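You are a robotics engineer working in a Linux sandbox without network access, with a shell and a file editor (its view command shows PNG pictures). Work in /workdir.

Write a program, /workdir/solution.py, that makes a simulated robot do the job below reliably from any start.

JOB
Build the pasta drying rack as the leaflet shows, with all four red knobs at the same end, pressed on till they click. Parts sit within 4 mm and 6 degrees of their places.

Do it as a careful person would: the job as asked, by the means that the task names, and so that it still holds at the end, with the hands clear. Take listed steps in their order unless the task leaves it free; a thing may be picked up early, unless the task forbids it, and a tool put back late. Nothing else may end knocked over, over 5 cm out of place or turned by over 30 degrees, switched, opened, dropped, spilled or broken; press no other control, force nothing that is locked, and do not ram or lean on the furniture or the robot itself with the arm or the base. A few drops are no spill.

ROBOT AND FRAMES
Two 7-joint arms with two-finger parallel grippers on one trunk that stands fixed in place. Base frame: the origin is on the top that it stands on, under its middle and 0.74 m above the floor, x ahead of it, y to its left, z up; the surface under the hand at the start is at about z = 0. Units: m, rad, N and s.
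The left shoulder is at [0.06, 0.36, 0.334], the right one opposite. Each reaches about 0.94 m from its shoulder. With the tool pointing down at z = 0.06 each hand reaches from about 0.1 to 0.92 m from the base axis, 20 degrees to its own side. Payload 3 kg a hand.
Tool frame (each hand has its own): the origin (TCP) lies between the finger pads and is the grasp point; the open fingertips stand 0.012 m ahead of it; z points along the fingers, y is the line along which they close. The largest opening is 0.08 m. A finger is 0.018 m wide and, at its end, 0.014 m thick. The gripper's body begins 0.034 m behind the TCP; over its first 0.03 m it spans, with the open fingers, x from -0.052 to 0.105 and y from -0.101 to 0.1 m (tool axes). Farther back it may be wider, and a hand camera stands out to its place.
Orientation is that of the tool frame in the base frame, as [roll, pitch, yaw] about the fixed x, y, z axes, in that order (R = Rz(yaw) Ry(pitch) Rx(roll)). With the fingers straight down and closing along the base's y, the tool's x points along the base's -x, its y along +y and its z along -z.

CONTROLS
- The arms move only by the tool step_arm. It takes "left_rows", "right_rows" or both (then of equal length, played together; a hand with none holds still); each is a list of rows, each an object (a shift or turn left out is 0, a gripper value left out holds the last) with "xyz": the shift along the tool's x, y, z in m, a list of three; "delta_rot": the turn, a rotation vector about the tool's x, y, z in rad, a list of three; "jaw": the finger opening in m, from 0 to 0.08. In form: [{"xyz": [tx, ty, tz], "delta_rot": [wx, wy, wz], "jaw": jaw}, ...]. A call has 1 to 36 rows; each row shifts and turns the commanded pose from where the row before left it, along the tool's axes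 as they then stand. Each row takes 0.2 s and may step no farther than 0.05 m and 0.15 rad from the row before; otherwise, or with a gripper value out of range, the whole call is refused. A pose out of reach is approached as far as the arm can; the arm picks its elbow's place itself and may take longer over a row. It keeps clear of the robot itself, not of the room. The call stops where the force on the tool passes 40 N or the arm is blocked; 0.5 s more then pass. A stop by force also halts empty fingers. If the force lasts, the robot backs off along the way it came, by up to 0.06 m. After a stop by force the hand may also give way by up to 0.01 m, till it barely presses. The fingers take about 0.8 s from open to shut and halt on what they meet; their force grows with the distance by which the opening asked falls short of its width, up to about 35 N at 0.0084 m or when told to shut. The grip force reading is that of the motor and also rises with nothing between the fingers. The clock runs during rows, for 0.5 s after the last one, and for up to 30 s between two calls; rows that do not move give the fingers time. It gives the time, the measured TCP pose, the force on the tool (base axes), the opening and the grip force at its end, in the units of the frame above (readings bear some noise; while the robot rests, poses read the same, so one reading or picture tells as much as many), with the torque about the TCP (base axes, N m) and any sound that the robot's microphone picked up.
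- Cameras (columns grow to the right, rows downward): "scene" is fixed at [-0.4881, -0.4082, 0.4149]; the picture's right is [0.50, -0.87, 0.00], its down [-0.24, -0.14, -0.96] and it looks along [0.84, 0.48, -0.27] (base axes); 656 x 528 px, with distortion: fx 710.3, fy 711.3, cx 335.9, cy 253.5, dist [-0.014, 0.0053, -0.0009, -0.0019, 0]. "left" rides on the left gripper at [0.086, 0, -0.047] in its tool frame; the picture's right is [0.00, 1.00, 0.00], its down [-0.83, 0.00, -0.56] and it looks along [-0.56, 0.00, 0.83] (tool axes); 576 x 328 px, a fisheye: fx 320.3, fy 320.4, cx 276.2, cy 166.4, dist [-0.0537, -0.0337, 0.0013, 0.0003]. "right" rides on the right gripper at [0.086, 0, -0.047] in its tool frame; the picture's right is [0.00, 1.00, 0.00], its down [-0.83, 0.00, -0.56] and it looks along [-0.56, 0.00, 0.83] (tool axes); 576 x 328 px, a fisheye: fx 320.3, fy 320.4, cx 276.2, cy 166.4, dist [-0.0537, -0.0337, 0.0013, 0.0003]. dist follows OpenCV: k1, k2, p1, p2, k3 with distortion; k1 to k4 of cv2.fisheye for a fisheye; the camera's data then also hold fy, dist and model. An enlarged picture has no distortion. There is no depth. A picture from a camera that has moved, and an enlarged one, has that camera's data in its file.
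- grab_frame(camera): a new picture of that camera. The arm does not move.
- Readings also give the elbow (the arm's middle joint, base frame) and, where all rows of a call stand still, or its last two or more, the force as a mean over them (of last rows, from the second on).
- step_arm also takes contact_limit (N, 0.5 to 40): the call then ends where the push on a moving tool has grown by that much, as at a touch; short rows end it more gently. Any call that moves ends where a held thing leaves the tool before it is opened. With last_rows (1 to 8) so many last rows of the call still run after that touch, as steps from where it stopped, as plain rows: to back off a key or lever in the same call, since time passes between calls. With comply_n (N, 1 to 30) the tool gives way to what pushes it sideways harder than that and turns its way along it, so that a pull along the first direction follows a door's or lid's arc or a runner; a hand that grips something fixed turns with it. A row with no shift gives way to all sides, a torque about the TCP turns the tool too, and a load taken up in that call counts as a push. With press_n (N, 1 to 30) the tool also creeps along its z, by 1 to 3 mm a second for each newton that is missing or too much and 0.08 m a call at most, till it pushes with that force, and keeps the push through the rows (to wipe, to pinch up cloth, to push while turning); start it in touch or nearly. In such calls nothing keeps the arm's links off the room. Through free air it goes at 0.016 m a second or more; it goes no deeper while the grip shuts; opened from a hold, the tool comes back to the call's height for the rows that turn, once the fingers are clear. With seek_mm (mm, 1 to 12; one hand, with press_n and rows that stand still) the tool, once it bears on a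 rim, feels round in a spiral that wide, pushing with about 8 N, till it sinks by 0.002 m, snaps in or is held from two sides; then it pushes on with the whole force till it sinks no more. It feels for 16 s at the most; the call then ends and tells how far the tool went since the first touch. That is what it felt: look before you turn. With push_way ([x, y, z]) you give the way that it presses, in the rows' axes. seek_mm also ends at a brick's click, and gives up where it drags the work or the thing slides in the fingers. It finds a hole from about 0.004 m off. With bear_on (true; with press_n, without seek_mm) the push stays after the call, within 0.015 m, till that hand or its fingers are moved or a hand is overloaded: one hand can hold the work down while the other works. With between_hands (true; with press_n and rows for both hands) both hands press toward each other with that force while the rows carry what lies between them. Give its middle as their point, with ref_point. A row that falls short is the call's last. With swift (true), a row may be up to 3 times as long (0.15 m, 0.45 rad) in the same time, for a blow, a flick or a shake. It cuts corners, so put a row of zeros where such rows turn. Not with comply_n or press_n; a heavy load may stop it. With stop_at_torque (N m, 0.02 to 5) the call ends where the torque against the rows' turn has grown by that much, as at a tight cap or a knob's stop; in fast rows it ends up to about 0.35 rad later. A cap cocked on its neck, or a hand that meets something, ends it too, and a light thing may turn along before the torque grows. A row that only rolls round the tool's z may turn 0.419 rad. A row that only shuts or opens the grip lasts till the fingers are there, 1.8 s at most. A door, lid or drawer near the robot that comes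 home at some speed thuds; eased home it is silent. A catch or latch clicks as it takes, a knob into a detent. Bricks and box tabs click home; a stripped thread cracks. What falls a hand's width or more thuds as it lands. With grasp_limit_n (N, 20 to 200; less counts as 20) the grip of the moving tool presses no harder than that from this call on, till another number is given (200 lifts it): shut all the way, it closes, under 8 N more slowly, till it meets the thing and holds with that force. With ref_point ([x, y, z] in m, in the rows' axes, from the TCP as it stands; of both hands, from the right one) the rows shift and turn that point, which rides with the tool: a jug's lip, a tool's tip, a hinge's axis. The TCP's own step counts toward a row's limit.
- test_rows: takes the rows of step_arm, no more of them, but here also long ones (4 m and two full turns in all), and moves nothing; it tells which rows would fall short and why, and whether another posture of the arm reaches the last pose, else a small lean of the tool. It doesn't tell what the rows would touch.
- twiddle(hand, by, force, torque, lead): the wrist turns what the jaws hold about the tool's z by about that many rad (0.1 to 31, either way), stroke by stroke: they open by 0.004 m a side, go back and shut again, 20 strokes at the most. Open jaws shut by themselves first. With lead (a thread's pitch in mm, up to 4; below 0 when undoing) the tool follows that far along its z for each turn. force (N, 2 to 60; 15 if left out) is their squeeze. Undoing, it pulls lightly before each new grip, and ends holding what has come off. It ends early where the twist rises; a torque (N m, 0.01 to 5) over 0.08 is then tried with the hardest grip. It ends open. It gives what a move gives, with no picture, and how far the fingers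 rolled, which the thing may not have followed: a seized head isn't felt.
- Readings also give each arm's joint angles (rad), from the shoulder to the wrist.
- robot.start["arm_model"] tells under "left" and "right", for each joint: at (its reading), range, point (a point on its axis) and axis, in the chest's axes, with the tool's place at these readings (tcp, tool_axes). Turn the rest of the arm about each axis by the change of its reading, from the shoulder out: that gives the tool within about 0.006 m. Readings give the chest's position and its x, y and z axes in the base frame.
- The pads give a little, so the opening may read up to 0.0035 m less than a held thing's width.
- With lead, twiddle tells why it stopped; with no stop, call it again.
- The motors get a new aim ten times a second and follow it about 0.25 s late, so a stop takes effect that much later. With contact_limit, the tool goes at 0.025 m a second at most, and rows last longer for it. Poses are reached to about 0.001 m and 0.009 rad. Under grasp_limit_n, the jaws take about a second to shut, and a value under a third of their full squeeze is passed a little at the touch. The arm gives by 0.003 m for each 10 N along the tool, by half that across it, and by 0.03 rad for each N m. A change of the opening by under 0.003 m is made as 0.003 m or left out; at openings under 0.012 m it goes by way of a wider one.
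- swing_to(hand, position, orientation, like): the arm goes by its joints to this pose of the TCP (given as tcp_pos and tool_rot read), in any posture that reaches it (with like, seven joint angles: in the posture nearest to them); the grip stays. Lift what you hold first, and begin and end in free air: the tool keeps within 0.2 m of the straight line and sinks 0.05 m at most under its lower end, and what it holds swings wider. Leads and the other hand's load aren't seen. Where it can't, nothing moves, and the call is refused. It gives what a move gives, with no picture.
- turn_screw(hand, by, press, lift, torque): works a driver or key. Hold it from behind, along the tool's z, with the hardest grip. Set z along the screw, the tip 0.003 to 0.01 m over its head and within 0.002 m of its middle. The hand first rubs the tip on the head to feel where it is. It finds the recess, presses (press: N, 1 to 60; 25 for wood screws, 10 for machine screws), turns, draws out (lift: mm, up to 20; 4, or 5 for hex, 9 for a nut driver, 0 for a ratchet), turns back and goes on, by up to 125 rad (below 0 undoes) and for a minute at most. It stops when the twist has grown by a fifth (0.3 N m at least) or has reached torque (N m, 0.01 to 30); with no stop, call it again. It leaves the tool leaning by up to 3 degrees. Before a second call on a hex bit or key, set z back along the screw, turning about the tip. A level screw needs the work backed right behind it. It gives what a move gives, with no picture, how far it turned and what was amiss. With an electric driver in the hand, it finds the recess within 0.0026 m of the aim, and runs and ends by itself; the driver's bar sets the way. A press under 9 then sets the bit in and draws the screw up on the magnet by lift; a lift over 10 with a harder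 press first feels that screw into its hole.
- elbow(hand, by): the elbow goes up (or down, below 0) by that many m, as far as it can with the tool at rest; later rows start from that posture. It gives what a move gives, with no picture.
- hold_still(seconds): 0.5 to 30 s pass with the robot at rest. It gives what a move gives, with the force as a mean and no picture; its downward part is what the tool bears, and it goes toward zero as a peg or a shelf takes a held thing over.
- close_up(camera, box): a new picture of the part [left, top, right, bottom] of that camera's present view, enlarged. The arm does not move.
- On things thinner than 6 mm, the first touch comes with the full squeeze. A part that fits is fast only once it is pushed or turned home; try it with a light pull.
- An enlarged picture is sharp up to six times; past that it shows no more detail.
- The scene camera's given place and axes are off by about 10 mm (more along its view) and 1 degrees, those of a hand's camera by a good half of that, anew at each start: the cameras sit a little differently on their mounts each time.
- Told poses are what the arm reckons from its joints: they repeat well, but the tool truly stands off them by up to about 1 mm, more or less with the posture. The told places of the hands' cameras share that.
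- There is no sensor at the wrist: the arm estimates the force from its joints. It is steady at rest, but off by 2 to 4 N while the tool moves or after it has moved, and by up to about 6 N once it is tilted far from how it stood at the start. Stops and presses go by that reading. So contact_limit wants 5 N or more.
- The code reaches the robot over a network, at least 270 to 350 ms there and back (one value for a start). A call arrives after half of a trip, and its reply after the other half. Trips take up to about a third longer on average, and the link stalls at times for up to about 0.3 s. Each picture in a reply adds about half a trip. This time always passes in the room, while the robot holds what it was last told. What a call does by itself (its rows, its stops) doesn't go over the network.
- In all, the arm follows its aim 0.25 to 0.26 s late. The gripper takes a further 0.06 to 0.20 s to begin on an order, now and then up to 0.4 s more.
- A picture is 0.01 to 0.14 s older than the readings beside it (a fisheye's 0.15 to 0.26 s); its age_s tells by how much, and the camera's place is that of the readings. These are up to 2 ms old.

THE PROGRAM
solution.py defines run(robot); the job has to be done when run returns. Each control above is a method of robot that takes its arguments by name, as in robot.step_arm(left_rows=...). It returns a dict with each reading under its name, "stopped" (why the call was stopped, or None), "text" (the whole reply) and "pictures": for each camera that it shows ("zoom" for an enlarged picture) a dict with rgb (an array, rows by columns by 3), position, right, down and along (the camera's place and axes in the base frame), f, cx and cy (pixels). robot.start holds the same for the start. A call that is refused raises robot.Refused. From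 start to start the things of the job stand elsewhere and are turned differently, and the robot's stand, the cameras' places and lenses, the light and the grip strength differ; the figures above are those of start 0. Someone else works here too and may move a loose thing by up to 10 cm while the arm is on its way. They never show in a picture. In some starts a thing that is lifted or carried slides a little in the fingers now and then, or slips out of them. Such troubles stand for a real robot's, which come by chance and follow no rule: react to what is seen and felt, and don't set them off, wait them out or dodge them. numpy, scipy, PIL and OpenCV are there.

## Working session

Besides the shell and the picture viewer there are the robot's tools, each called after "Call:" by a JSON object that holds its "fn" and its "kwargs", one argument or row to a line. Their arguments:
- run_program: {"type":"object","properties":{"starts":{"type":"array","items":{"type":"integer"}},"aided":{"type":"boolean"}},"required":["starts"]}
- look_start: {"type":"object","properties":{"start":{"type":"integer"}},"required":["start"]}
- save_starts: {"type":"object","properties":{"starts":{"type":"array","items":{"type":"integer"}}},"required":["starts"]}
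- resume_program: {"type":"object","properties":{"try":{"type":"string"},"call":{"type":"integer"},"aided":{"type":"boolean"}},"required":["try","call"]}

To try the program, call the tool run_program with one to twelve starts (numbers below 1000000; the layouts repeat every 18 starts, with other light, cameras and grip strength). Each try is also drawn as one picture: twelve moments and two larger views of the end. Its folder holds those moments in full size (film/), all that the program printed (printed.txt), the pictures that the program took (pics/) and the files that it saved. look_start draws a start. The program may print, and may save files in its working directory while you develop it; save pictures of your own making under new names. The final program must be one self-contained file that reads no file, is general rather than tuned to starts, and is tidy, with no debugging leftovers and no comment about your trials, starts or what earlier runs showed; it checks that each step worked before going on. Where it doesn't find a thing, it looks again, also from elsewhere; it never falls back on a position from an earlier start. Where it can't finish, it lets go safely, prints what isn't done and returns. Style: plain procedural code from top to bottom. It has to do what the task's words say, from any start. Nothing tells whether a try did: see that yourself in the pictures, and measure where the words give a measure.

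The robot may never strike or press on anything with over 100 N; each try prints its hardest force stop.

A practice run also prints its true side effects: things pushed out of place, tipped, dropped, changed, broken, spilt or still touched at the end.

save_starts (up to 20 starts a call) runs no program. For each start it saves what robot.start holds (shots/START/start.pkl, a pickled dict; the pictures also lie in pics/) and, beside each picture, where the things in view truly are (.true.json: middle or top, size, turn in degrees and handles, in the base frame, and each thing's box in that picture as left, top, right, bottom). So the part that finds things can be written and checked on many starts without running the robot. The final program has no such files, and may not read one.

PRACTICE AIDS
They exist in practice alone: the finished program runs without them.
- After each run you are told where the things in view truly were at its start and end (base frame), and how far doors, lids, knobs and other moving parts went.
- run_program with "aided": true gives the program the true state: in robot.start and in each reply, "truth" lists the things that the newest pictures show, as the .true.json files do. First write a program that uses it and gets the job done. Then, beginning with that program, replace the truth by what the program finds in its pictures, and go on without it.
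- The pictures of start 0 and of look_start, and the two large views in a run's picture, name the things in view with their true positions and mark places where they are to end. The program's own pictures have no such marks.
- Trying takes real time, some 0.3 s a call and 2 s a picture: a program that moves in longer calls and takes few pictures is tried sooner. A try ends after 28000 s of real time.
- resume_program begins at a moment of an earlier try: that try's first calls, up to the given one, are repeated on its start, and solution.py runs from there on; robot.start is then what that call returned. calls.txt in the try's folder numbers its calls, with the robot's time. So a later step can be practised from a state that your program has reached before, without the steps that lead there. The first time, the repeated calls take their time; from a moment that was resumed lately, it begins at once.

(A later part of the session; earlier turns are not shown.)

```bash
cd /workdir && cat src/e_handle.py src/f_base.py
```

```text
# ---------------------------------------------------------------- handling parts

HOVER = 0.05
SUPPORT = {'upright': 0.01, 'tray': 0.01, 'rod': 0.01, 'knob': 0.0145}  # height of a part's board or cradle
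PLAY = {'base': (0.003, 0.003, 0.001, 0.002, 0.002, 0.02), 'upright': (0.003, 0.003, 0.0015, 0.01, 0.02, 0.02),
        'tray': (0.003, 0.002, 0.002, 0.02, 0.02, 0.02), 'rod': (0.004, 0.001, 0.001, 0, 0.005, 0.005),
        'knob': (0.003, 0.001, 0.001, 0, 0.02, 0.02)}  # how far a fitted part may have moved since it was seen


def next_loose(hand, shape):
    """The loose part of this shape that lies farthest from the hand's shoulder, looked at closely."""
    park(OTHER[hand])
    for _ in range(COUNT[shape.name] + 3):
        if not loose(shape):
            survey(shape)
        require(loose(shape), f'no {shape.name} is to be seen')
        thing = examine(hand, max(loose(shape), key=lambda other: norm(other.pose[:2, 3] - S.arm[hand].points[0, :2])))
        if thing:
            return thing
    raise Setback(f'no {shape.name} is where it seemed to be')


def close_on(hand, thing, grasp, width, jaw):
    """Goes over a thing, makes sure that it is still there, goes down and shuts the fingers on it."""
    set_jaw(hand, jaw)
    require(travel(hand, shift(z=HOVER) @ thing.pose @ grasp), f'the way to the {thing.shape.name} is blocked')
    picture = snap(hand, (thing.pose @ grasp)[:3, 3], min(0.11, thing.shape.radius + 0.02))
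    spread = in_own_axes(thing.pose, (0.002, 0.002, 0.0005, 0.003, 0.003, 0.02))
    pose, share = locate([picture], thing.shape, thing.pose, spread, apart=[thing])
    require(share > 0.45, f'the {thing.shape.name} has been moved')
    thing.pose = pose
    arrived = (move(hand, shift(z=0.025) @ pose @ grasp)
               and move(hand, pose @ grasp, step=0.004, contact_limit=10))
    require(arrived, f'the fingers met something over the {thing.shape.name}')
    require(abs(set_jaw(hand, 0) - width) < 0.004, f'the fingers missed the {thing.shape.name}')


def let_go(hand, jaw, away):
    set_jaw(hand, jaw)
    S.held[hand] = None
    slide(hand, away, step=0.012)


def held_pose(hand):
    return tool(hand) @ S.held[hand].pose


def check_grip(hand):
    require(opening(hand) > S.held[hand].width - 0.004, f'the {S.held[hand].shape.name} slipped out of the fingers')


def choose_grasp(hand, thing, grasps, turns, stops):
    """The first of the grasps (pose on the part, width, jaw) with which the hand can take the part and
    bring it to the stops, and the first of the part's symmetric turns that allows it."""
    def fits(pose, grasp, jaw):
        lowest = apply(pose, thing.shape.edges[:, :3])[:, 2].min()
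        floor = SUPPORT[thing.shape.name] * (lowest > 0.005)
        return (apply(pose @ grasp, skin(finger_blocks(jaw), 1))[:, 2].min() > floor + 0.0005
                and apply(pose @ grasp, BODY_SKIN)[:, 2].min() > floor + 0.015)

    for grasp, width, jaw in grasps:
        at = thing.pose @ grasp
        if fits(thing.pose, grasp, jaw) and reachable(hand, [shift(z=HOVER) @ at, at], jaw, [thing]):
            for spin in turns:
                ends = [stop @ inv(spin) for stop in stops]
                if fits(ends[-1], grasp, jaw) and reachable(hand, [end @ grasp for end in ends], jaw, [thing]):
                    return grasp, width, jaw, spin
    return None


def pick(hand, thing, choice):
    grasp, width, jaw, spin = choice
    close_on(hand, thing, grasp, width, jaw)
    in_hand = inv(tool(hand)) @ thing.pose
    centred = shift(y=-(in_hand @ grasp)[1, 3]) @ in_hand @ spin
    S.held[hand] = SimpleNamespace(shape=thing.shape, pose=centred, width=width, jaw=jaw)
    forget(thing)
    S.emptied.append(thing)
    lifted = slide(hand, (0, 0, HOVER), step=0.008)
    check_grip(hand)
    require(lifted, f'the {thing.shape.name} is stuck')


def carry(hand, place):
    arrived = travel(hand, place @ inv(S.held[hand].pose))
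    check_grip(hand)
    require(arrived, f'the {S.held[hand].shape.name} could not be carried over')


def put_down(hand, place):
    carry(hand, shift(z=HOVER) @ place)
    down = place @ inv(S.held[hand].pose)
    if move(hand, shift(z=0.02) @ down):
        move(hand, down, step=0.003, contact_limit=8)
    note(S.held[hand].shape, held_pose(hand))
    let_go(hand, S.held[hand].jaw, (0, 0, HOVER))


def round_grasps(x, width, tilts, rolls):
    """Grasps across a round part at x, with the wrist leaning back along it by tilt and round it by roll."""
    return [(downward((x, 0, 0), 180, tilt, roll) @ shift(z=-short) @ way, width, width + 0.009)
            for roll, tilt, short, way in product(rolls, tilts, (0.002, 0.0055, 0.0075), EITHER_WAY[::-1])]


def rolls(limit):
    return [turn('x', roll) for roll in sorted(range(-limit, limit + 1, 10), key=abs)]


def rehandle(thing, grasps, turns):
    """Has either hand move a part that lies awkwardly to a place from which one was taken before."""
    places = [old.pose for old in S.emptied if old.shape is thing.shape and vacant(old.shape, old.pose)]
    for place, hand in product(places, HANDS):
        park(OTHER[hand])
        choice = choose_grasp(hand, thing, grasps, turns, [shift(z=HOVER) @ place, place])
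        if choice:
            pick(hand, thing, choice)
            return put_down(hand, place)
    raise Setback(f'the {thing.shape.name} lies where it cannot be taken')


def fetch(hand, shape, stops, grasps, turns, other_grasps=()):
    """Takes a loose part, unless it is in the hand already, so that it can be brought to the stops."""
    for _ in range(3):
        if S.held[hand]:
            return
        thing = next_loose(hand, shape)
        choice = choose_grasp(hand, thing, grasps, turns, stops)
        if choice:
            return pick(hand, thing, choice)
        rehandle(thing, other_grasps or grasps, turns)
    raise Setback(f'the {shape.name} cannot be held as it has to be')


def stereo(hand, spots, half, axis):
    """Two close-ups, from this hand's side and from well apart about the axis, that show all the spots."""
    middle, stations, pictures = np.mean(spots, axis=0), [], []
    for turned, elevation in product(range(-60, 61, 15), (25, 40, 55, 70)):
        poses = (viewpoint(hand, middle, turned - 90 * SIDE[hand], elevation, far) for far in (0.25, 0.32, 0.4))
        stations += islice((pose for pose in poses
                            if in_sight(pose @ S.eye[hand], np.array(spots), [hand_blocks(OTHER[hand])]).all()
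                            and reachable(hand, [pose], opening(hand), margin=0.02)), 1)

    def merit(pair):
        rays = [middle - (pose @ S.eye[hand])[:3, 3] for pose in pair]
        return min(0.75, abs(np.cross(*unit(rays)) @ axis)) - 0.5 * norm(rays) - 0.03 * norm(gap(tool(hand), pair[0]))

    while len(pictures) < 2:
        pairs = list(product(stations, [picture.tool for picture in pictures] or stations))
        require(pairs, f'the {hand} hand found no place to watch from')
        best = max(pairs, key=merit)[0]
        stations = [pose for pose in stations if pose is not best]
        if travel(hand, best):
            pictures.append(snap(hand, middle, half))
    return pictures


def refit(pictures, thing, pointing=0.):
    """Finds anew where a part of the rack is. An upright may lean and turn a little in its slot."""
    guesses, fits, play = [thing.pose], [], PLAY[thing.shape.name]
    for x in (x for x, upright in S.uprights.items() if upright is thing):
        guesses += [upright_place(x) @ frame(FOOT) @ turn('y', lean) @ turn('z', yaw) @ inv(frame(FOOT))
                    for yaw, lean in product((0, -2, 2), (0, 2.3, -2.3, 1.1, -1.1, 3.5, 5))]
    for guess in guesses:
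        fits.append(locate(pictures, thing.shape, guess, play, WIDE, [thing]))
        if fits[-1][1] > 0.8:
            break
    pose, share = locate(pictures, thing.shape, max(fits, key=lambda item: item[1])[0], play, WIDE[2:], [thing], pointing)
    require(share > 0.55, f'the {thing.shape.name} is not where it was')
    thing.pose = pose


def refit_held(pictures, hand):
    """Finds how the part sits in the fingers now; it may have slid and turned between them."""
    check_grip(hand)
    held, fits = S.held[hand], []
    spread = in_own_axes(held.pose, (0.003, 0.0015, 0.003, 0.01, 0.05, 0.01))
    for angle in sorted(range(-21, 22, 3), key=abs):
        fits.append(locate(pictures, held.shape, tool(hand) @ turn('y', angle) @ held.pose, spread, WIDE))
        if fits[-1][1] > 0.7:
            break
    pose, share = max(fits, key=lambda item: item[1])
    require(share > 0.45, f'the {held.shape.name} is not to be made out in the fingers')
    held.pose = inv(tool(hand)) @ pose


def sight(hand, host, spots, half, axis):
    """Has the other hand look from two sides at the held part and at the thing that it is to go into."""
    pictures = stereo(OTHER[hand], spots, half, axis)
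    refit(pictures, host, 0.002)
    refit_held(pictures, hand)


def sits(pose, place, within=0.003):
    """Whether a part is at its place, apart from a turn about its own x."""
    return norm(gap(pose, place)[:3]) < within and abs(pose[:3, 0] @ place[:3, 0]) > np.cos(np.radians(4))


def steer(hand, places, point):
    """Takes the held part through the places in short moves, each of which brings its point back on course."""
    arrived = move(hand, places[0] @ inv(S.held[hand].pose), step=0.005, spin=0.05)
    for place in places[1:]:
        arrived = arrived and slide(hand, apply(place, point) - apply(held_pose(hand), point),
                                    step=0.003, contact_limit=10)
    check_grip(hand)
    return arrived


# ---------------------------------------------------------------- step 1: the base

RIB_WIDTH, RIB_GRIP = 0.064, 0.0133


def clutter(picture, base):
    """Points (x, y) on the outlines of all that stands round the base."""
    covered = cv2.morphologyEx((redness(picture) > 0.17).astype(np.uint8), cv2.MORPH_OPEN, np.ones((5, 5)))
    own = project(picture, apply(inv(picture.pose) @ base.pose, BASE.skin * (1.05, 1.1, 1)))
    cv2.fillConvexPoly(covered, cv2.convexHull(own.astype(np.int32)), 0)
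    points = [on_plane(picture, np.argwhere(covered > cv2.erode(covered, None))[::3, ::-1], 0.01)]
    points += [apply(thing.pose, thing.shape.edges[::3, :3]) for thing in S.things if thing is not base]
    points += [circle(0, 0.085, 1, count=60)[:, [1, 2, 0]] + S.arm[hand].points[0] * (1, 1, 0) for hand in HANDS]
    points = np.vstack(points + [circle(0, 0.05, 1)[:, [1, 2, 0]]])
    return points[points[:, 2] < 0.06, :2]


def crowding(obstacles, places):
    """For the base at each of the places (x, y, yaw): near 0 if it stands well clear, over 1 if it touches."""
    local = (obstacles @ (1, 1j) - (places[:, :2] @ (1, 1j))[:, None]) * np.exp(-1j * np.radians(places[:, 2:]))
    return np.exp(-np.maximum(abs(local.real) - 0.125, abs(local.imag) - 0.06).min(1) / 0.005)


def base_ways(obstacles, pose):
    """Ways, the best first, on which the base can slide and turn to lie crosswise between the hands."""
    wish = (min([0.37] + [leaflet.pose[0, 3] - 0.095 for leaflet in loose(LEAFLET)]), 0.06)
    goals = np.array(list(product(np.arange(0.29, 0.42, 0.005), np.arange(-0.05, 0.25, 0.005), [-90])))
    goal = goals[np.argmin(crowding(obstacles, goals) + abs(goals[:, :2] - wish) @ (1, 0.05))]
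    start, ways = np.r_[pose[:2, 3], yaw_of(pose) % 180 - 180], []
    for x, y, yaw in product(np.arange(0.16, 0.42, 0.02), np.arange(-0.04, 0.24, 0.02), (-90, 90, -270)):
        stops = np.array([start, (x, y, start[2]), (x, y, yaw), (*goal[:2], yaw)])
        ways.append(np.vstack([np.linspace(a, b, 2 + int(norm((b - a) * (100, 100, 0.25))))
                               for a, b in zip(stops, stops[1:])]))
    return sorted(ways, key=lambda way: crowding(obstacles, way).sum() + 0.003 * len(way))


def set_base():
    """Slides the base, pinched by its ribs, to where the rods can run from the left hand to the right."""
    hand = 'right'
    S.base = next_loose(hand, BASE)
    picture = look_down(hand, (0.3, 0.09, 0), 0.39, 0.55)
    ways = base_ways(clutter(picture, S.base), S.base.pose)
    for way, heading in product(ways[:30], (180, 0)):
        poses = [downward((x, y, BASE_TOP + RIB_GRIP), yaw + heading) for x, y, yaw in way]
        if reachable(hand, poses[::3], OPEN, apart=[S.base], margin=0.01):
            break
    else:
        raise Setback('there is no room to turn the base')
    grasp = inv(S.base.pose) @ poses[0]
    close_on(hand, S.base, grasp, RIB_WIDTH, OPEN)
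    grasp = inv(S.base.pose) @ tool(hand)
    arrived = move(hand, *[shift(z=0.0045) @ pose for pose in poses], poses[-1], step=0.012, spin=0.08)
    S.base.pose = tool(hand) @ inv(grasp)
    S.base.pose = level((*S.base.pose[:2, 3], BASE_TOP), yaw_of(S.base.pose) % 180 - 180)
    let_go(hand, OPEN, (0, 0, 0.06))
    require(arrived, 'the base did not follow the hand')
    for hand in ('right', 'left'):
        park(OTHER[hand])
        calibrate_on_base(hand)
    S.base.fitted = True
```

```bash
cd /workdir && cat src/g_upright.py src/y_begin.py dev/x5.py dev/dbg.py dev/ed.py
```

```text
# ---------------------------------------------------------------- step 2: the uprights

FOOT = (0, 0, -POST)


def upright_place(x, rise=0.):
    return S.base.pose @ shift(x, 0, POST - SLOT_DEPTH + rise)


def fit_upright(x):
    hand = 'right'
    grasps = [(way @ downward((0, 0, 0.004), 90, tilt), 0.012, 0.034)
              for tilt in (0, 10, 20, 30) for way in EITHER_WAY]
    fetch(hand, UPRIGHT, [upright_place(x, 0.05), upright_place(x)], grasps, EITHER_WAY)
    carry(hand, upright_place(x, SLOT_DEPTH + 0.025))
    sight(hand, S.base, [apply(S.base.pose, (x, 0, z)) for z in (0.003, 0.06)], 0.13, (0, 0, 1))
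    steer(hand, [upright_place(x, SLOT_DEPTH + rise) for rise in (0.014, 0.008, 0.003, -0.006)], FOOT)
    slide(hand, (0, 0, upright_place(x)[2, 3] - held_pose(hand)[2, 3] - 0.001), step=0.003, contact_limit=12)
    P('foot', _fmt(apply(inv(S.base.pose) @ held_pose(hand), FOOT)), force(hand))
    require(held_pose(hand)[2, 3] < upright_place(x, 0.003)[2, 3], 'the upright did not go into its slot')
    upright = note(UPRIGHT, upright_place(x))
    let_go(hand, 0.034, (0, 0, HOVER))
    refit([snap('left', apply(upright.pose, UPRIGHT.middle), 0.15)], upright)
    P('upright in base', _fmt(inv(S.base.pose) @ upright.pose))
    upright.fitted, S.uprights[x] = True, upright


# ---------------------------------------------------------------- step 3: the tray

TRAY_GRIP = 0.0265  # held this far off its middle, the hand and its camera fit between the uprights


def tray_place(rise=0.):
    return S.base.pose @ shift(z=rise)


def fit_tray():
    hand = 'right'
    grasps = [(way @ downward((TRAY_GRIP + off / 1000, 0, 0.017), 0), 0.05, 0.068)
              for off in sorted(range(-18, 19, 2), key=abs) for way in EITHER_WAY]
    fetch(hand, TRAY, [tray_place(0.17)], grasps, EITHER_WAY)
    carry(hand, tray_place(0.17))
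    x, _, z = inv(S.held[hand].pose)[:3, 3]
    x = np.sign(x) * np.clip(abs(x), TRAY_GRIP - 0.003, TRAY_GRIP + 0.003)
    down = tray_place() @ downward((x, 0, z), 90 - 90 * np.sign(x))
    require(move(hand, shift(z=0.17) @ down) and move(hand, shift(z=0.02) @ down, contact_limit=10), 'the tray met something')
    move(hand, down, step=0.003, contact_limit=10)
    P('tray', _fmt(inv(S.base.pose) @ held_pose(hand)), force(hand))
    tray = note(TRAY, held_pose(hand))
    let_go(hand, 0.068, (0, 0, 0.18))
    pictures = [look_down(hand, tray.pose[:3, 3], 0.14, 0.3)]
    refit(pictures, S.base)
    refit(pictures, tray)
    P('tray in base', _fmt(inv(S.base.pose) @ tray.pose))
    tray.fitted = True


# ---------------------------------------------------------------- step 4: the rods

TIP = (SHAFT, 0, 0)


def rod_place(y, back=0.):
    """A rod's pose in the holes at y of both uprights, drawn back by that much from where it is to end."""
    start, end = (apply(inv(S.base.pose) @ S.uprights[x].pose, (0, y, 0)) for x in (-SLOT_X, SLOT_X))
    along = unit(end - start)
    side = unit(np.cross((0, 0, 1), along))
    return S.base.pose @ frame(start - (start[0] + SPAN / 2 + back) * along, np.c_[along, side, np.cross(along, side)])


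def enter_hole(x, y):
    """Puts the held rod's tip into an upright's hole. A tip that misses only makes the upright lean."""
    hand, upright = 'left', S.uprights[x]

    def places(*depths):
        return [frame(apply(upright.pose, (-0.006, y, 0)), rod_place(y)[:3, :3]) @ shift(depth - SHAFT)
                for depth in depths]

    for _ in range(6):
        steer(hand, places(-0.025), TIP)
        spots = [apply(upright.pose, (d, y, 0)) for d in (-0.045, 0.007)]
        sight(hand, upright, spots, 0.11, upright.pose[:3, 0])
        lean = apply(inv(upright_place(x)) @ upright.pose, (0, y, 0))[0]
        steer(hand, places(-0.017, -0.01, -0.005, -0.003, -0.0015), TIP)
        P('tip', _fmt(apply(inv(upright.pose) @ held_pose(hand), TIP) - (-0.006, y, 0)), 'lean %.1f' % (lean * 1e3))
        slide(hand, rod_place(y)[:3, 0] * (0.01 - lean), step=0.0015, contact_limit=8)
        refit([snap('right', spots[1], 0.11)], upright)
        P('tip', _fmt(apply(inv(upright.pose) @ held_pose(hand), TIP) - (-0.006, y, 0)), force(hand))
        if apply(inv(upright.pose) @ held_pose(hand), TIP)[0] + 0.006 > 0.0015:
            return
    raise Setback('the rod does not find its hole')


def fit_rod(y):
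    hand = 'left'
    fetch(hand, ROD, [rod_place(y, back) for back in (SHAFT + 0.025, 0.15, 0.08, 0.003)],
          round_grasps(-0.0115, 0.0186, (10, 20, 30, 45, 0), (0, 10, -10)), rolls(50),
          round_grasps(0.09, 0.01, (0, -20, 20, -35, 35), (0,)))
    carry(hand, rod_place(y, SHAFT + 0.03))
    enter_hole(-SLOT_X, y)
    steer(hand, [rod_place(y, back) for back in (0.18, 0.12)], (0, 0, 0))
    enter_hole(SLOT_X, y)
    steer(hand, [rod_place(y, d) for d in (0.008, 0.001)], (0, 0, 0))
    S.rods[y] = note(ROD, rod_place(y, 0.001), True)
    let_go(hand, 0.028, -0.04 * tool(hand)[:3, 2])
    pictures = [snap('right', apply(S.rods[y].pose, (0.12, 0, 0)), 0.15)]
    for x, upright in S.uprights.items():
        refit(pictures, upright)
        P('upright', _fmt(inv(upright_place(x)) @ upright.pose))
    refit(pictures, S.rods[y])
    P('rod', _fmt(inv(rod_place(y)) @ S.rods[y].pose))


# ---------------------------------------------------------------- step 5: the knobs

SPAN = 2 * SLOT_X + 0.012
MOUTH = (-KNOB_HALF, 0, 0)


def knob_place(y, back=0.):
    return rod_place(y) @ shift(SPAN + KNOB_HALF + back, 0, -0.0004)


def fit_knob(y):
    hand = 'right'
    fetch(hand, KNOB, [knob_place(y, 0.06), knob_place(y, 0.002)],
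          [g for g in round_grasps(0.002, 0.022, (0, -15, -30), (0,)) if g[0][0, 0] > 0], rolls(40),
          round_grasps(0, 0.022, (0, 15, -15, 30, -30), (0,)))
    carry(hand, knob_place(y, 0.06))
    upright = S.uprights[SLOT_X]
    pictures = [snap(hand, knob_place(y)[:3, 3], 0.1)]
    refit(pictures, upright)
    refit_held([snap(hand, held_pose(hand)[:3, 3], 0.025)], hand)
    set_jaw('left', 0)
    backs = [knob_place(y) @ downward((-KNOB_HALF - SPAN - HEAD - 0.015, 0, 0.001), 180, 45, roll)
             for roll in sorted(range(-50, 51, 10), key=abs)]
    along = knob_place(y)[:3, 0]
    back = next(b for b in backs if reachable('left', [frame(-0.02 * along) @ b], 0))
    require(travel('left', frame(-0.02 * along) @ back) and move('left', back, step=0.004), 'no backing')
    steer(hand, [knob_place(y, d) for d in (0.03, 0.022, 0.017, 0.013)], MOUTH)
    _FLIM[0] = 0
    start = tool('left')[:3, 3]
    for i in range(24):
        give = (start - tool('left')[:3, 3]) @ along
        ways = {'left': along * np.clip(give, 0, 0.002), 'right': -0.001 * along}
        call('step_arm', **{h + '_rows': [{'xyz': (ways[h] @ S.aim[h][:3, :3]).tolist()}] for h in HANDS})
        for h in HANDS:
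            S.aim[h] = frame(ways[h]) @ S.aim[h]
        P('   knob', _fmt((inv(knob_place(y)) @ held_pose(hand))[:3, 3]), 'give %.1f' % (give * 1e3))
        if 'click' in S.read['text'] or force(hand) @ along > 32:
            P(S.read['text'], list(S.read))
            break
    _FLIM[0] = 9
    snap(hand, held_pose(hand)[:3, 3], 0.05)
    snap('left', tool('left')[:3, 3], 0.05)
    call('step_arm', **{h + '_rows': rows_between(S.aim[h], tool(h), 1, 1) for h in HANDS})
    S.aim = {h: tool(h) for h in HANDS}
    knob = note(KNOB, knob_place(y), True)
    let_go(hand, 0.034, 0.04 * along)
    slide('left', -0.04 * along)
    park('left')
    pictures = [look_down(hand, knob.pose[:3, 3], 0.1, 0.2)]
    refit(pictures, upright)
    refit(pictures, knob)
    P('knob', _fmt(inv(upright.pose) @ knob.pose))

# ---------------------------------------------------------------- the job

def begin(robot):
    start = robot.start
    S.robot, S.read, S.lens = robot, dict(start), start['pictures']
    S.chest = frame(start['chest position'])
    S.things, S.emptied, S.uprights, S.rods = [], [], {}, {}
    S.table_low, S.table_high = np.array([-2., -2, 0]), np.array([2., 2, 2])
    S.arm, S.aim, S.eye, S.held, S.mounts, S.table = {}, {}, {}, {}, {}, {}
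    for hand in HANDS:
        arm = start['arm_model'][hand]
        low, high = np.array(arm['range']).T
        S.arm[hand] = SimpleNamespace(
            at=np.array(arm['at']), low=low + 0.04, high=high - 0.04, points=np.array(arm['point']),
            axes=unit(np.array(arm['axis'])),
            tool=frame(arm['tcp'], Rotation.from_matrix(np.transpose(arm['tool_axes'])).as_matrix()))
        S.aim[hand], S.held[hand], S.mounts[hand] = tool(hand), None, {}
        S.eye[hand] = inv(tool(hand)) @ told_pose(S.lens[hand])



def run(robot):
    begin(robot)
    if not _resume():
        for hand in HANDS: slide(hand,(0,0,max(0,0.4-tool(hand)[2,3])),step=0.04)
        for hand in HANDS: travel(hand,downward((0.4,0.36*SIDE[hand],0.4),0))
        for hand in HANDS:
            measure_table(hand)
            calibrate_on_fingers(hand)
        P(S.table_low*1e3,S.table_high*1e3)
        survey(LEAFLET,BASE,UPRIGHT,TRAY,ROD,KNOB)
        for t in S.things: P('   ',_fmt(t))
        S.step=0
    steps=[(set_base,)]+[(fit_upright,x) for x in (-SLOT_X,SLOT_X)]+[(fit_tray,)]+[(fit_rod,y) for y in HOLES]+[(fit_knob,y) for y in HOLES]
    for S.step in range(S.step,len(steps)):
        _checkpoint(); steps[S.step][0](*steps[S.step][1:])


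# ======== DEBUG
import sys, pickle as _pk, time as _tm, functools as _ft, traceback as _tb
np.set_printoptions(precision=1,suppress=True,linewidth=200)
_LOG=[]; _OUT=[]
def P(*a): _OUT.append(' '.join(str(x) for x in a))
def _fmt(v):
    if isinstance(v,np.ndarray) and v.shape==(4,4): return 'T%s%s'%(np.round(v[:3,3]*1e3,1).tolist(),np.round(Rotation.from_matrix(v[:3,:3]).as_euler('xyz',degrees=True),1).tolist())
    if isinstance(v,np.ndarray): return str(np.round(v*1e3,1).tolist()) if v.size<8 else 'arr'
    if isinstance(v,SimpleNamespace): return getattr(v,'name',None) or ('pic%d'%v.n if hasattr(v,'n') else (v.shape.name+_fmt(v.pose) if hasattr(v,'shape') else 'ns'))
    if isinstance(v,(list,tuple)): return '['+','.join(_fmt(x) for x in v[:6])+']'
    if isinstance(v,float): return '%.4g'%v
    return str(v)[:40]
_snap=snap
def snap(hand,point,half):
    p=_snap(hand,point,half); p.n=len(_LOG)
    _LOG.append(dict(vars(p),rgb=cv2.imencode('.png',p.rgb.astype(np.uint8))[1],things=[(t.shape.name,t.pose,t.fitted) for t in S.things],truth=S.read.get('truth'),fits=[],by=[f.name for f in _tb.extract_stack()[:-1] if f.name!='g'][-4:],eye=S.eye[hand],table=dict(S.table),call=_N[0],point=point,half=half))
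    return p
_locate=locate
def locate(pictures,shape,guess,*a,**k):
    r=_locate(pictures,shape,guess,*a,**k)
    if 'detect' not in [f.name for f in _tb.extract_stack()]:
        for p in pictures: _LOG[p.n]['fits'].append((shape.name,inv(p.pose)@r[0],r[1],guess,a))
        if sys._getframe(1).f_code.co_name!='refit' or len(a[1])<4: P('     locate',shape.name,[p.n for p in pictures],_fmt(r[0]),'d',gap(frame(),inv(guess)@r[0])*1e3,'q %.2f'%r[1])
    return r
_call=call; _N=[0]; _FLIM=[9]
def call(control,**k):
    _N[0]+=1
    try: r=_call(control,**k)
    except Exception as e: P('     REFUSED',control,e); raise
    x=[l for l in r['text'].split('\n') if not l.startswith(('time_s','left_','right_','chest','taken','every row','head pan','stops so far','hardest press')) and 'joints allow' not in l and 'times; it has' not in l]
    x=[l.replace(' (the readings are from after the stop)','').replace('; the commanded pose is now the measured one','') for l in x]
    hs=[h for h in HANDS if h+'_rows' in k or k.get('hand')==h]
    if x or any(norm(force(h))>_FLIM[0] for h in hs): P('     #%d %.1fs'%(_N[0],S.read['time_s']),control,str(x)[:260] if x else '',*['%s F%s M%s p%s w%.1f'%(h[0],force(h),np.round(S.read[h+'_moment'],2).tolist(),_fmt(tool(h)[:3,3]),1e3*opening(h)) for h in hs])
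    return r
def _trace(name,always):
    f=globals().get(name)
    if f is None: return
    def g(*a,**k):
        if always==2: P('#%d %.1fs > %s'%(_N[0],S.read['time_s'],name),_fmt(a))
        r=f(*a,**k)
        if always or r is None or r is False or r is np.False_: P('  #%d %.1fs %s'%(_N[0],S.read['time_s'],name),_fmt(a[:1]+a[1:][-1:]) if always<1 else '','->',_fmt(r))
        return r
    globals()[name]=g
for _n in 'move travel look swing'.split(): _trace(_n,0)
for _n in 'calibrate_on_fingers calibrate_on_base holding choose_grasp align check_fitted'.split(): _trace(_n,1)
for _n in 'set_base fit_upright fit_tray fit_rod fit_knob examine survey press_knob put_down stand_up final_check'.split(): _trace(_n,2)
def _checkpoint():
    d={k:v for k,v in vars(S).items() if k not in ('robot','read')}
    class Pk(_pk.Pickler):
        def persistent_id(self,o): return o.name if isinstance(o,SimpleNamespace) and hasattr(o,'edges') and o.name.upper() in globals() else None
    Pk(open('state%d.pkl'%_N[0],'wb')).dump(d); P('CHECKPOINT',_N[0])
def _resume():
    if '_STATE' not in globals(): return False
    import io,base64,zlib
    class Un(_pk.Unpickler):
        def persistent_load(self,n): return globals()[n.upper()]
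    vars(S).update(Un(io.BytesIO(zlib.decompress(base64.b64decode(_STATE)))).load()); _N[0]=_N0
    return True
_begin=begin
def begin(robot):
    if '_STATE' in globals(): S.robot,S.read=robot,dict(robot.start); _resume()
    else: _begin(robot)
_run=run
def run(robot):
    t=_tm.time(); c=_tm.process_time()
    try: _run(robot)
    except Setback as e: P('SETBACK',e,[f.name for f in _tb.extract_tb(e.__traceback__) if f.name!='g'][2:])
    except Exception: P(_tb.format_exc()[-900:])
    finally:
        P('real %.0f cpu %.0f pics %d'%(_tm.time()-t,_tm.process_time()-c,len(_LOG)))
        _pk.dump(_LOG,open('log.pkl','wb')); open('trace.txt','w').write('\n'.join(_OUT)+'\n')
import re,glob
def _file(a):
    fs=[f for f in sorted(glob.glob('/workdir/src/*.py')) if a in open(f).read()]
    assert len(fs)==1,(a,fs); return fs[0]
def sub(a,b):
    f=_file(a); s=open(f).read(); assert s.count(a)==1,(a,s.count(a)); open(f,'w').write(s.replace(a,b))
def fn(new,name=None):
    name=name or re.search(r'def (\w+)\(',new).group(1)
    f=_file('\ndef %s('%name); s=open(f).read(); i=s.index('\ndef %s('%name)+1
    m=re.search(r'\n\n\n+(?=\S)|\n*\Z',s[i:]); new=new.strip('\n')
    open(f,'w').write(s[:i]+new+s[i+m.start():] if new else s[:i]+s[i+m.end():])
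```

```bash
cd /workdir && cat dev/kin.py dev/off.py dev/show.py; ls runs | tail -20; ls runs/022_start26 runs/022_start26/film
```

```text
# kinematic stand-in: python3 dev/kin.py LAYOUT... [-v]
import sys,os; os.environ['OMP_NUM_THREADS']='1'; os.environ['OPENBLAS_NUM_THREADS']='1'; sys.path.insert(0,'/workdir/dev')
from off import *
import time, traceback
cv2.setNumThreads(1)
LAY=pickle.load(open('/workdir/tmp/layouts.pkl','rb'))
def layout(k):
    L=LAY[k]; get=lambda n:[t for t in L if n in t['name']]
    def board(name,part,rel,dyaw):
        b=get(name)
        if b: return level((*b[0]['centre'][:2],0),b[0]['yaw'])
        ps=get(part); yaw=(ps[0]['yaw']+dyaw)%180-180
        return level((*np.mean([p['centre'][:2] for p in ps],0),0),yaw)@shift(-rel)
    U=board('upright board','rack upright',.0775,0); R=board('rod board','drying rod',0,90)
    b=get('rack base')[0]; l=get('leaflet')[0]; t=get('tray')[0]
    th=[(LEAFLET,level((*l['centre'][:2],0),l['yaw'])@shift(y=-.096)),(BASE,level((*b['centre'][:2],BASE_TOP),b['yaw'])),(TRAY,level((*t['centre'][:2],.01),t['yaw']))]
    th+=[(UPRIGHT,U@shift(x,0,.16)) for x in (.045,.11)]+[(ROD,R@shift(-.095,y,.027)) for y in (-.075,-.025,.025,.075)]+[(KNOB,U@shift(x,y,.021)) for x in (-.1,-.04) for y in (-.085,-.025)]
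    yh=np.clip(round((U[1,3]+.318)/.05)*.05,0,.2)+.628
    return th,U,R,yh,(.678 if k in (0,10) else .72)
class Robot:
    class Refused(Exception): pass
    def __init__(s,k): s.start=pickle.load(open('/workdir/shots/%d/start.pkl'%k,'rb')); s.n=0; s.worst=[]
    def at(s,h,q):
        p=forward(h,q)[0]; return {h+'_joint angles':q,h+'_tcp_pos':p[:3,3],h+'_tool_rot':Rotation.from_matrix(p[:3,:3]).as_euler('xyz')}
    def swing_to(s,hand,position,orientation,like):
        s.n+=1; return dict(s.at(hand,np.array(like)),stopped=None,text='')
    def hold_still(s,**k): return dict(stopped=None,text='')
    def step_arm(s,**k):
        s.n+=1; out=dict(stopped=None,text='click' if 'left_rows' in k and 'right_rows' in k else '')
        for h in HANDS:
            p,q=tool(h),joints(h)
            for r in k.get(h+'_rows',[]):
                if 'jaw' in r: out[h+'_gripper_width']=r['jaw'] or W[0]
                p=p@twist(np.r_[r.get('xyz',[0]*3),r.get('delta_rot',[0]*3)])
                for i in range(30):
                    pose,pts,ax=forward(h,q); e=gap(pose,p)
                    if norm(e)<1e-6: break
                    J=np.vstack([np.cross(ax,pose[:3,3]-pts).T,ax.T]); q=np.clip(q+np.linalg.pinv(J)@e,S.arm[h].low-.03,S.arm[h].high+.03)
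                if norm(e)>2e-3: OUT.append('   SHORT %s %.1f'%(h,norm(e)*1e3))
                if 'xyz' in r:
                    c=clearance(h,q,surroundings(h),opening(h))
                    if c<.0005: s.worst.append((round(c*1e3,1),[f.name for f in traceback.extract_stack() if f.name not in ('call','move','slide','step_arm','g')][-1]))
            if h+'_rows' in k: out.update(s.at(h,q))
        return out
W=[0]; OUT=[]
def patch(name):
    def d(f): f.orig=G.get(name); G[name]=f; return f
    return d
@patch('snap')
def _(hand,point,half): return SimpleNamespace(hand=hand,tool=tool(hand),pose=tool(hand)@S.eye[hand],hands=[hand_blocks(h) for h in HANDS])
@patch('locate')
def _(pictures,shape,guess,*a,**k): return guess,1.
@patch('fit')
def _(views,spread,reaches): return np.zeros(len(spread)),1.
@patch('calibrate_on_fingers')
def _(hand): return True
@patch('measure_table')
def _(hand): G['look_down'](hand,(.38,.36*SIDE[hand],0),.39,.55); S.table_high[:2]=CUR[4],CUR[3]; S.table_low[1]=CUR[3]-1.388
@patch('detect')
def _(pictures,shape,*a,**k): return [note(sh,p) for sh,p in TRUE if sh is shape and G['missing'](sh) and not any(t.shape is sh and norm(t.pose[:3,3]-p[:3,3])<.003 for t in S.things)]
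@patch('clutter')
def _(picture,base):
    pts=[apply(P_,block_edges(((-a,-b,0),(a,b,.01)))[:,:3]) for P_,a,b in ((CUR[1],.14,.12),(CUR[2],.135,.11))]
    pts+=[apply(t.pose,t.shape.edges[::3,:3]) for t in S.things if t is not base]
    pts+=[circle(0,.085,1,count=60)[:,[1,2,0]]+S.arm[h].points[0]*(1,1,0) for h in HANDS]+[circle(0,.05,1)[:,[1,2,0]]]
    pts=np.vstack(pts); return pts[pts[:,2]<.06,:2]
@patch('close_on')
def _co(hand,thing,grasp,width,jaw,*a):
    W[0]=width
    try: _co.orig(hand,thing,grasp,width,jaw,*a)
    finally: W[0]=0
    TRUE[:]=[(s,p) for s,p in TRUE if not (s is thing.shape and norm(p[:3,3]-thing.pose[:3,3])<.003)]
def eul(p): return np.rint(Rotation.from_matrix(p[:3,:3]).as_euler('xyz',degrees=True)).astype(int).tolist()
@patch('choose_grasp')
def _cg(hand,thing,*a,**k):
    r=_cg.orig(hand,thing,*a,**k)
    if r: OUT.append('%s %s%s%s'%(hand[0],thing.shape.name[0],eul(r[0]@turn('y',180)),eul(r[3])))
    return r
G['P']=lambda *a:None; G['_fmt']=lambda a:''; G['_FLIM']=[0]; G['_resume']=lambda:False; G['_checkpoint']=lambda:None; G['print']=lambda *a:OUT.append('PRINT '+' '.join(map(str,a)))
if os.path.exists('/workdir/dev/kinx.py'): exec(open('/workdir/dev/kinx.py').read())
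if 'run' not in G: exec(open('/workdir/dev/x5.py').read(),G)
def one(k):
    global CUR,TRUE
    CUR=layout(k); TRUE=list(CUR[0]); OUT.clear(); r=Robot(k); t=time.time()
    try: G['run'](r)
    except Setback as e: OUT.append('SETBACK %s %s'%(e,[f.name for f in traceback.extract_tb(e.__traceback__)][2:]))
    except Exception: OUT.append(traceback.format_exc())
    w={}
    for c,n in r.worst: w[n]=min(w.get(n,9),float(c))
    return '%d: %.0fs %d calls base %s %s\n   %s'%(k,time.time()-t,r.n,np.rint(S.base.pose[:2,3]*1e3) if getattr(S,'base',None) else None,w,' '.join(OUT).replace(', ',','))
if __name__=='__main__':
    from multiprocessing import Pool
    ks=[int(a) for a in sys.argv[1:]] or range(18)
    with Pool(os.cpu_count(),maxtasksperchild=1) as p:
        for o in p.imap(one,ks): print(o,flush=True)
# offline helpers: load src + logs
import pickle, sys, os, glob
import numpy as np, cv2
G={}
def load(parts=None):
    fs=sorted(glob.glob('/workdir/src/*.py'))
    src=''.join(open(f).read() for f in fs)
    exec(compile(src,'solution','exec'),G)
    return G
load(); globals().update(G)
np.set_printoptions(precision=3,suppress=True,linewidth=200)
def pics(run):
    L=pickle.load(open('/workdir/runs/%s/log.pkl'%run,'rb'))
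    out=[]
    for d in L:
        d=dict(d); d['rgb']=cv2.imdecode(d['rgb'],1).astype(np.float32); out.append(SimpleNamespace(**d))
    return out
def bgr(p): return np.ascontiguousarray(p.rgb.astype(np.uint8)[...,::-1])
def sheet(ims,cols,out='/workdir/tmp/m.png',labels=None):
    h=max(i.shape[0] for i in ims); w=max(i.shape[1] for i in ims); T=[]
    for n,i in enumerate(ims):
        if i.ndim==2: i=np.dstack([i]*3)
        t=np.zeros((h,w,3),np.uint8); t[:i.shape[0],:i.shape[1]]=i
        if labels: cv2.putText(t,str(labels[n]),(4,14),0,0.5,(0,255,255),1)
        T.append(t)
    while len(T)%cols: T.append(np.zeros_like(T[0]))
    cv2.imwrite(out,np.vstack([np.hstack(T[i:i+cols]) for i in range(0,len(T),cols)]))
SH={v.name:v for v in G.values() if isinstance(v,SimpleNamespace) and hasattr(v,'edges')}
def draw(p,fits,size=576,crop=None,edges=None):
    """fits: list of (shape, pose in camera frame)"""
    im=bgr(p); o=np.zeros(2); n=len(im)
    if crop:
        px=np.vstack([project(p,apply(s,sh.skin)) for sh,s in fits]); lo,hi=px.min(0),px.max(0)
        n=int(min(len(im),(hi-lo).max()*crop)); o=np.clip((lo+hi)/2-n/2,0,len(im)-n).astype(int)
        im=im[o[1]:o[1]+n,o[0]:o[0]+n]
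    k=size/n; im=cv2.resize(im,(size,size),interpolation=cv2.INTER_CUBIC if k>1 else cv2.INTER_AREA)
    for sh,seen in fits:
        it=note(sh,p.pose@seen); e=sh.edges[in_sight(p.pose,apply(it.pose,sh.edges[:,:3]),p.hands)]; forget(it)
        s=scan(p,e,seen,0.001)
        if s is None: continue
        ok=((s.strength>0)&(abs(s.offsets)<s.near[:,None])).any(1)
        for q,g in zip(s.pixels,ok):
            q=(q-o+.5)*k-.5
            cv2.circle(im,(int(round(q[0])),int(round(q[1]))),1,(0,255,0) if g else (255,0,255),-1)
    return im
def fake(start=2):
    st=pickle.load(open('/workdir/shots/%d/start.pkl'%start,'rb'))
    begin(SimpleNamespace(start=st))
def put(hand,pose,jaw=None):
    q=posture(hand,pose); assert q is not None
    S.read[hand+'_joint angles']=q; S.read[hand+'_tcp_pos']=pose[:3,3]; S.read[hand+'_tool_rot']=Rotation.from_matrix(pose[:3,:3]).as_euler('xyz'); S.aim[hand]=pose
    if jaw is not None: S.read[hand+'_gripper_width']=jaw
    return q
def T(p,r): return frame(np.array(p)*1e-3,Rotation.from_euler('xyz',r,degrees=True).as_matrix())
def state(run,n):
    class Un(pickle.Unpickler):
        def persistent_load(self,n): return G[n.upper()]
    fake(int(run.split('start')[1])%18); vars(S).update(Un(open('/workdir/runs/%s/state%d.pkl'%(run,n),'rb')).load())
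    for h in HANDS: put(h,S.aim[h])
def why(hand,pose,jaw,load=None,apart=()):
    q=posture(hand,pose)
    if q is None: return 'no posture'
    import inspect
    out={}
    def prof(fr,ev,arg):
        if ev=='return' and fr.f_code.co_name=='clearance':
            for k,v in fr.f_locals.items():
                if k.startswith('to_') and v.min()<.02: out[k]=(round(float(v.min())*1e3,1),[int(i) for i in np.unravel_index(v.argmin(),v.shape)],v.shape)
    sys.setprofile(prof); clearance(hand,q,surroundings(hand,apart),jaw,load); sys.setprofile(None)
    return out
# usage: show.py run cols size pic [pic...]   (c suffix crops to the fitted things, r = raw)
import sys; sys.path.insert(0,'/workdir/dev')
from off import *
cols,size=int(sys.argv[1]),int(sys.argv[2]); ims=[]; lab=[]
for a in sys.argv[3:]:
    if '_' in a: run=a; L=pics(run); continue
    p=L[int(a.rstrip('cr'))]
    last={}
    for f in p.fits: last[f[0]]=f
    F=[(SH[f[0]],f[1]) for f in last.values() if f[0] in SH]
    S.things=[]
    for n,pose,fit_ in p.things:
        if not any(sh.name==n and norm((p.pose@s-pose)[:3,3])<.02 for sh,s in F): note(SH[n],pose,fit_)
    ims.append(draw(p,[] if 'r' in a else F,size,1.3 if 'c' in a and F else None))
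    lab.append('%s/%d %s %s'%(run.split('start')[1],p.n,p.by[-3],' '.join('%.2f'%f[2] for f in last.values())))
sheet(ims,cols,labels=lab)
010_start28
011_start19
011_start23
011_start28
012_start23
013_start20
014_start20
015_start23
016_start18
016_start20
016_start28
017_start20
018_start20
018_start23
018_start28
019_start23
019_start26
020_start26
021_start26
022_start26
runs/022_start26:
calls.txt
film
film.png
log.pkl
pics
printed.txt
solution.py
state133.pkl
state178.pkl
state222.pkl
state267.pkl
state311.pkl
state367.pkl
state423.pkl
trace.txt

runs/022_start26/film:
00_272s.png
01_307s.png
02_328s.png
03_368s.png
04_409s.png
05_454s.png
06_478s.png
07_533s.png
08_591s.png
09_657s.png
10_693s.png
11_767s.png
```

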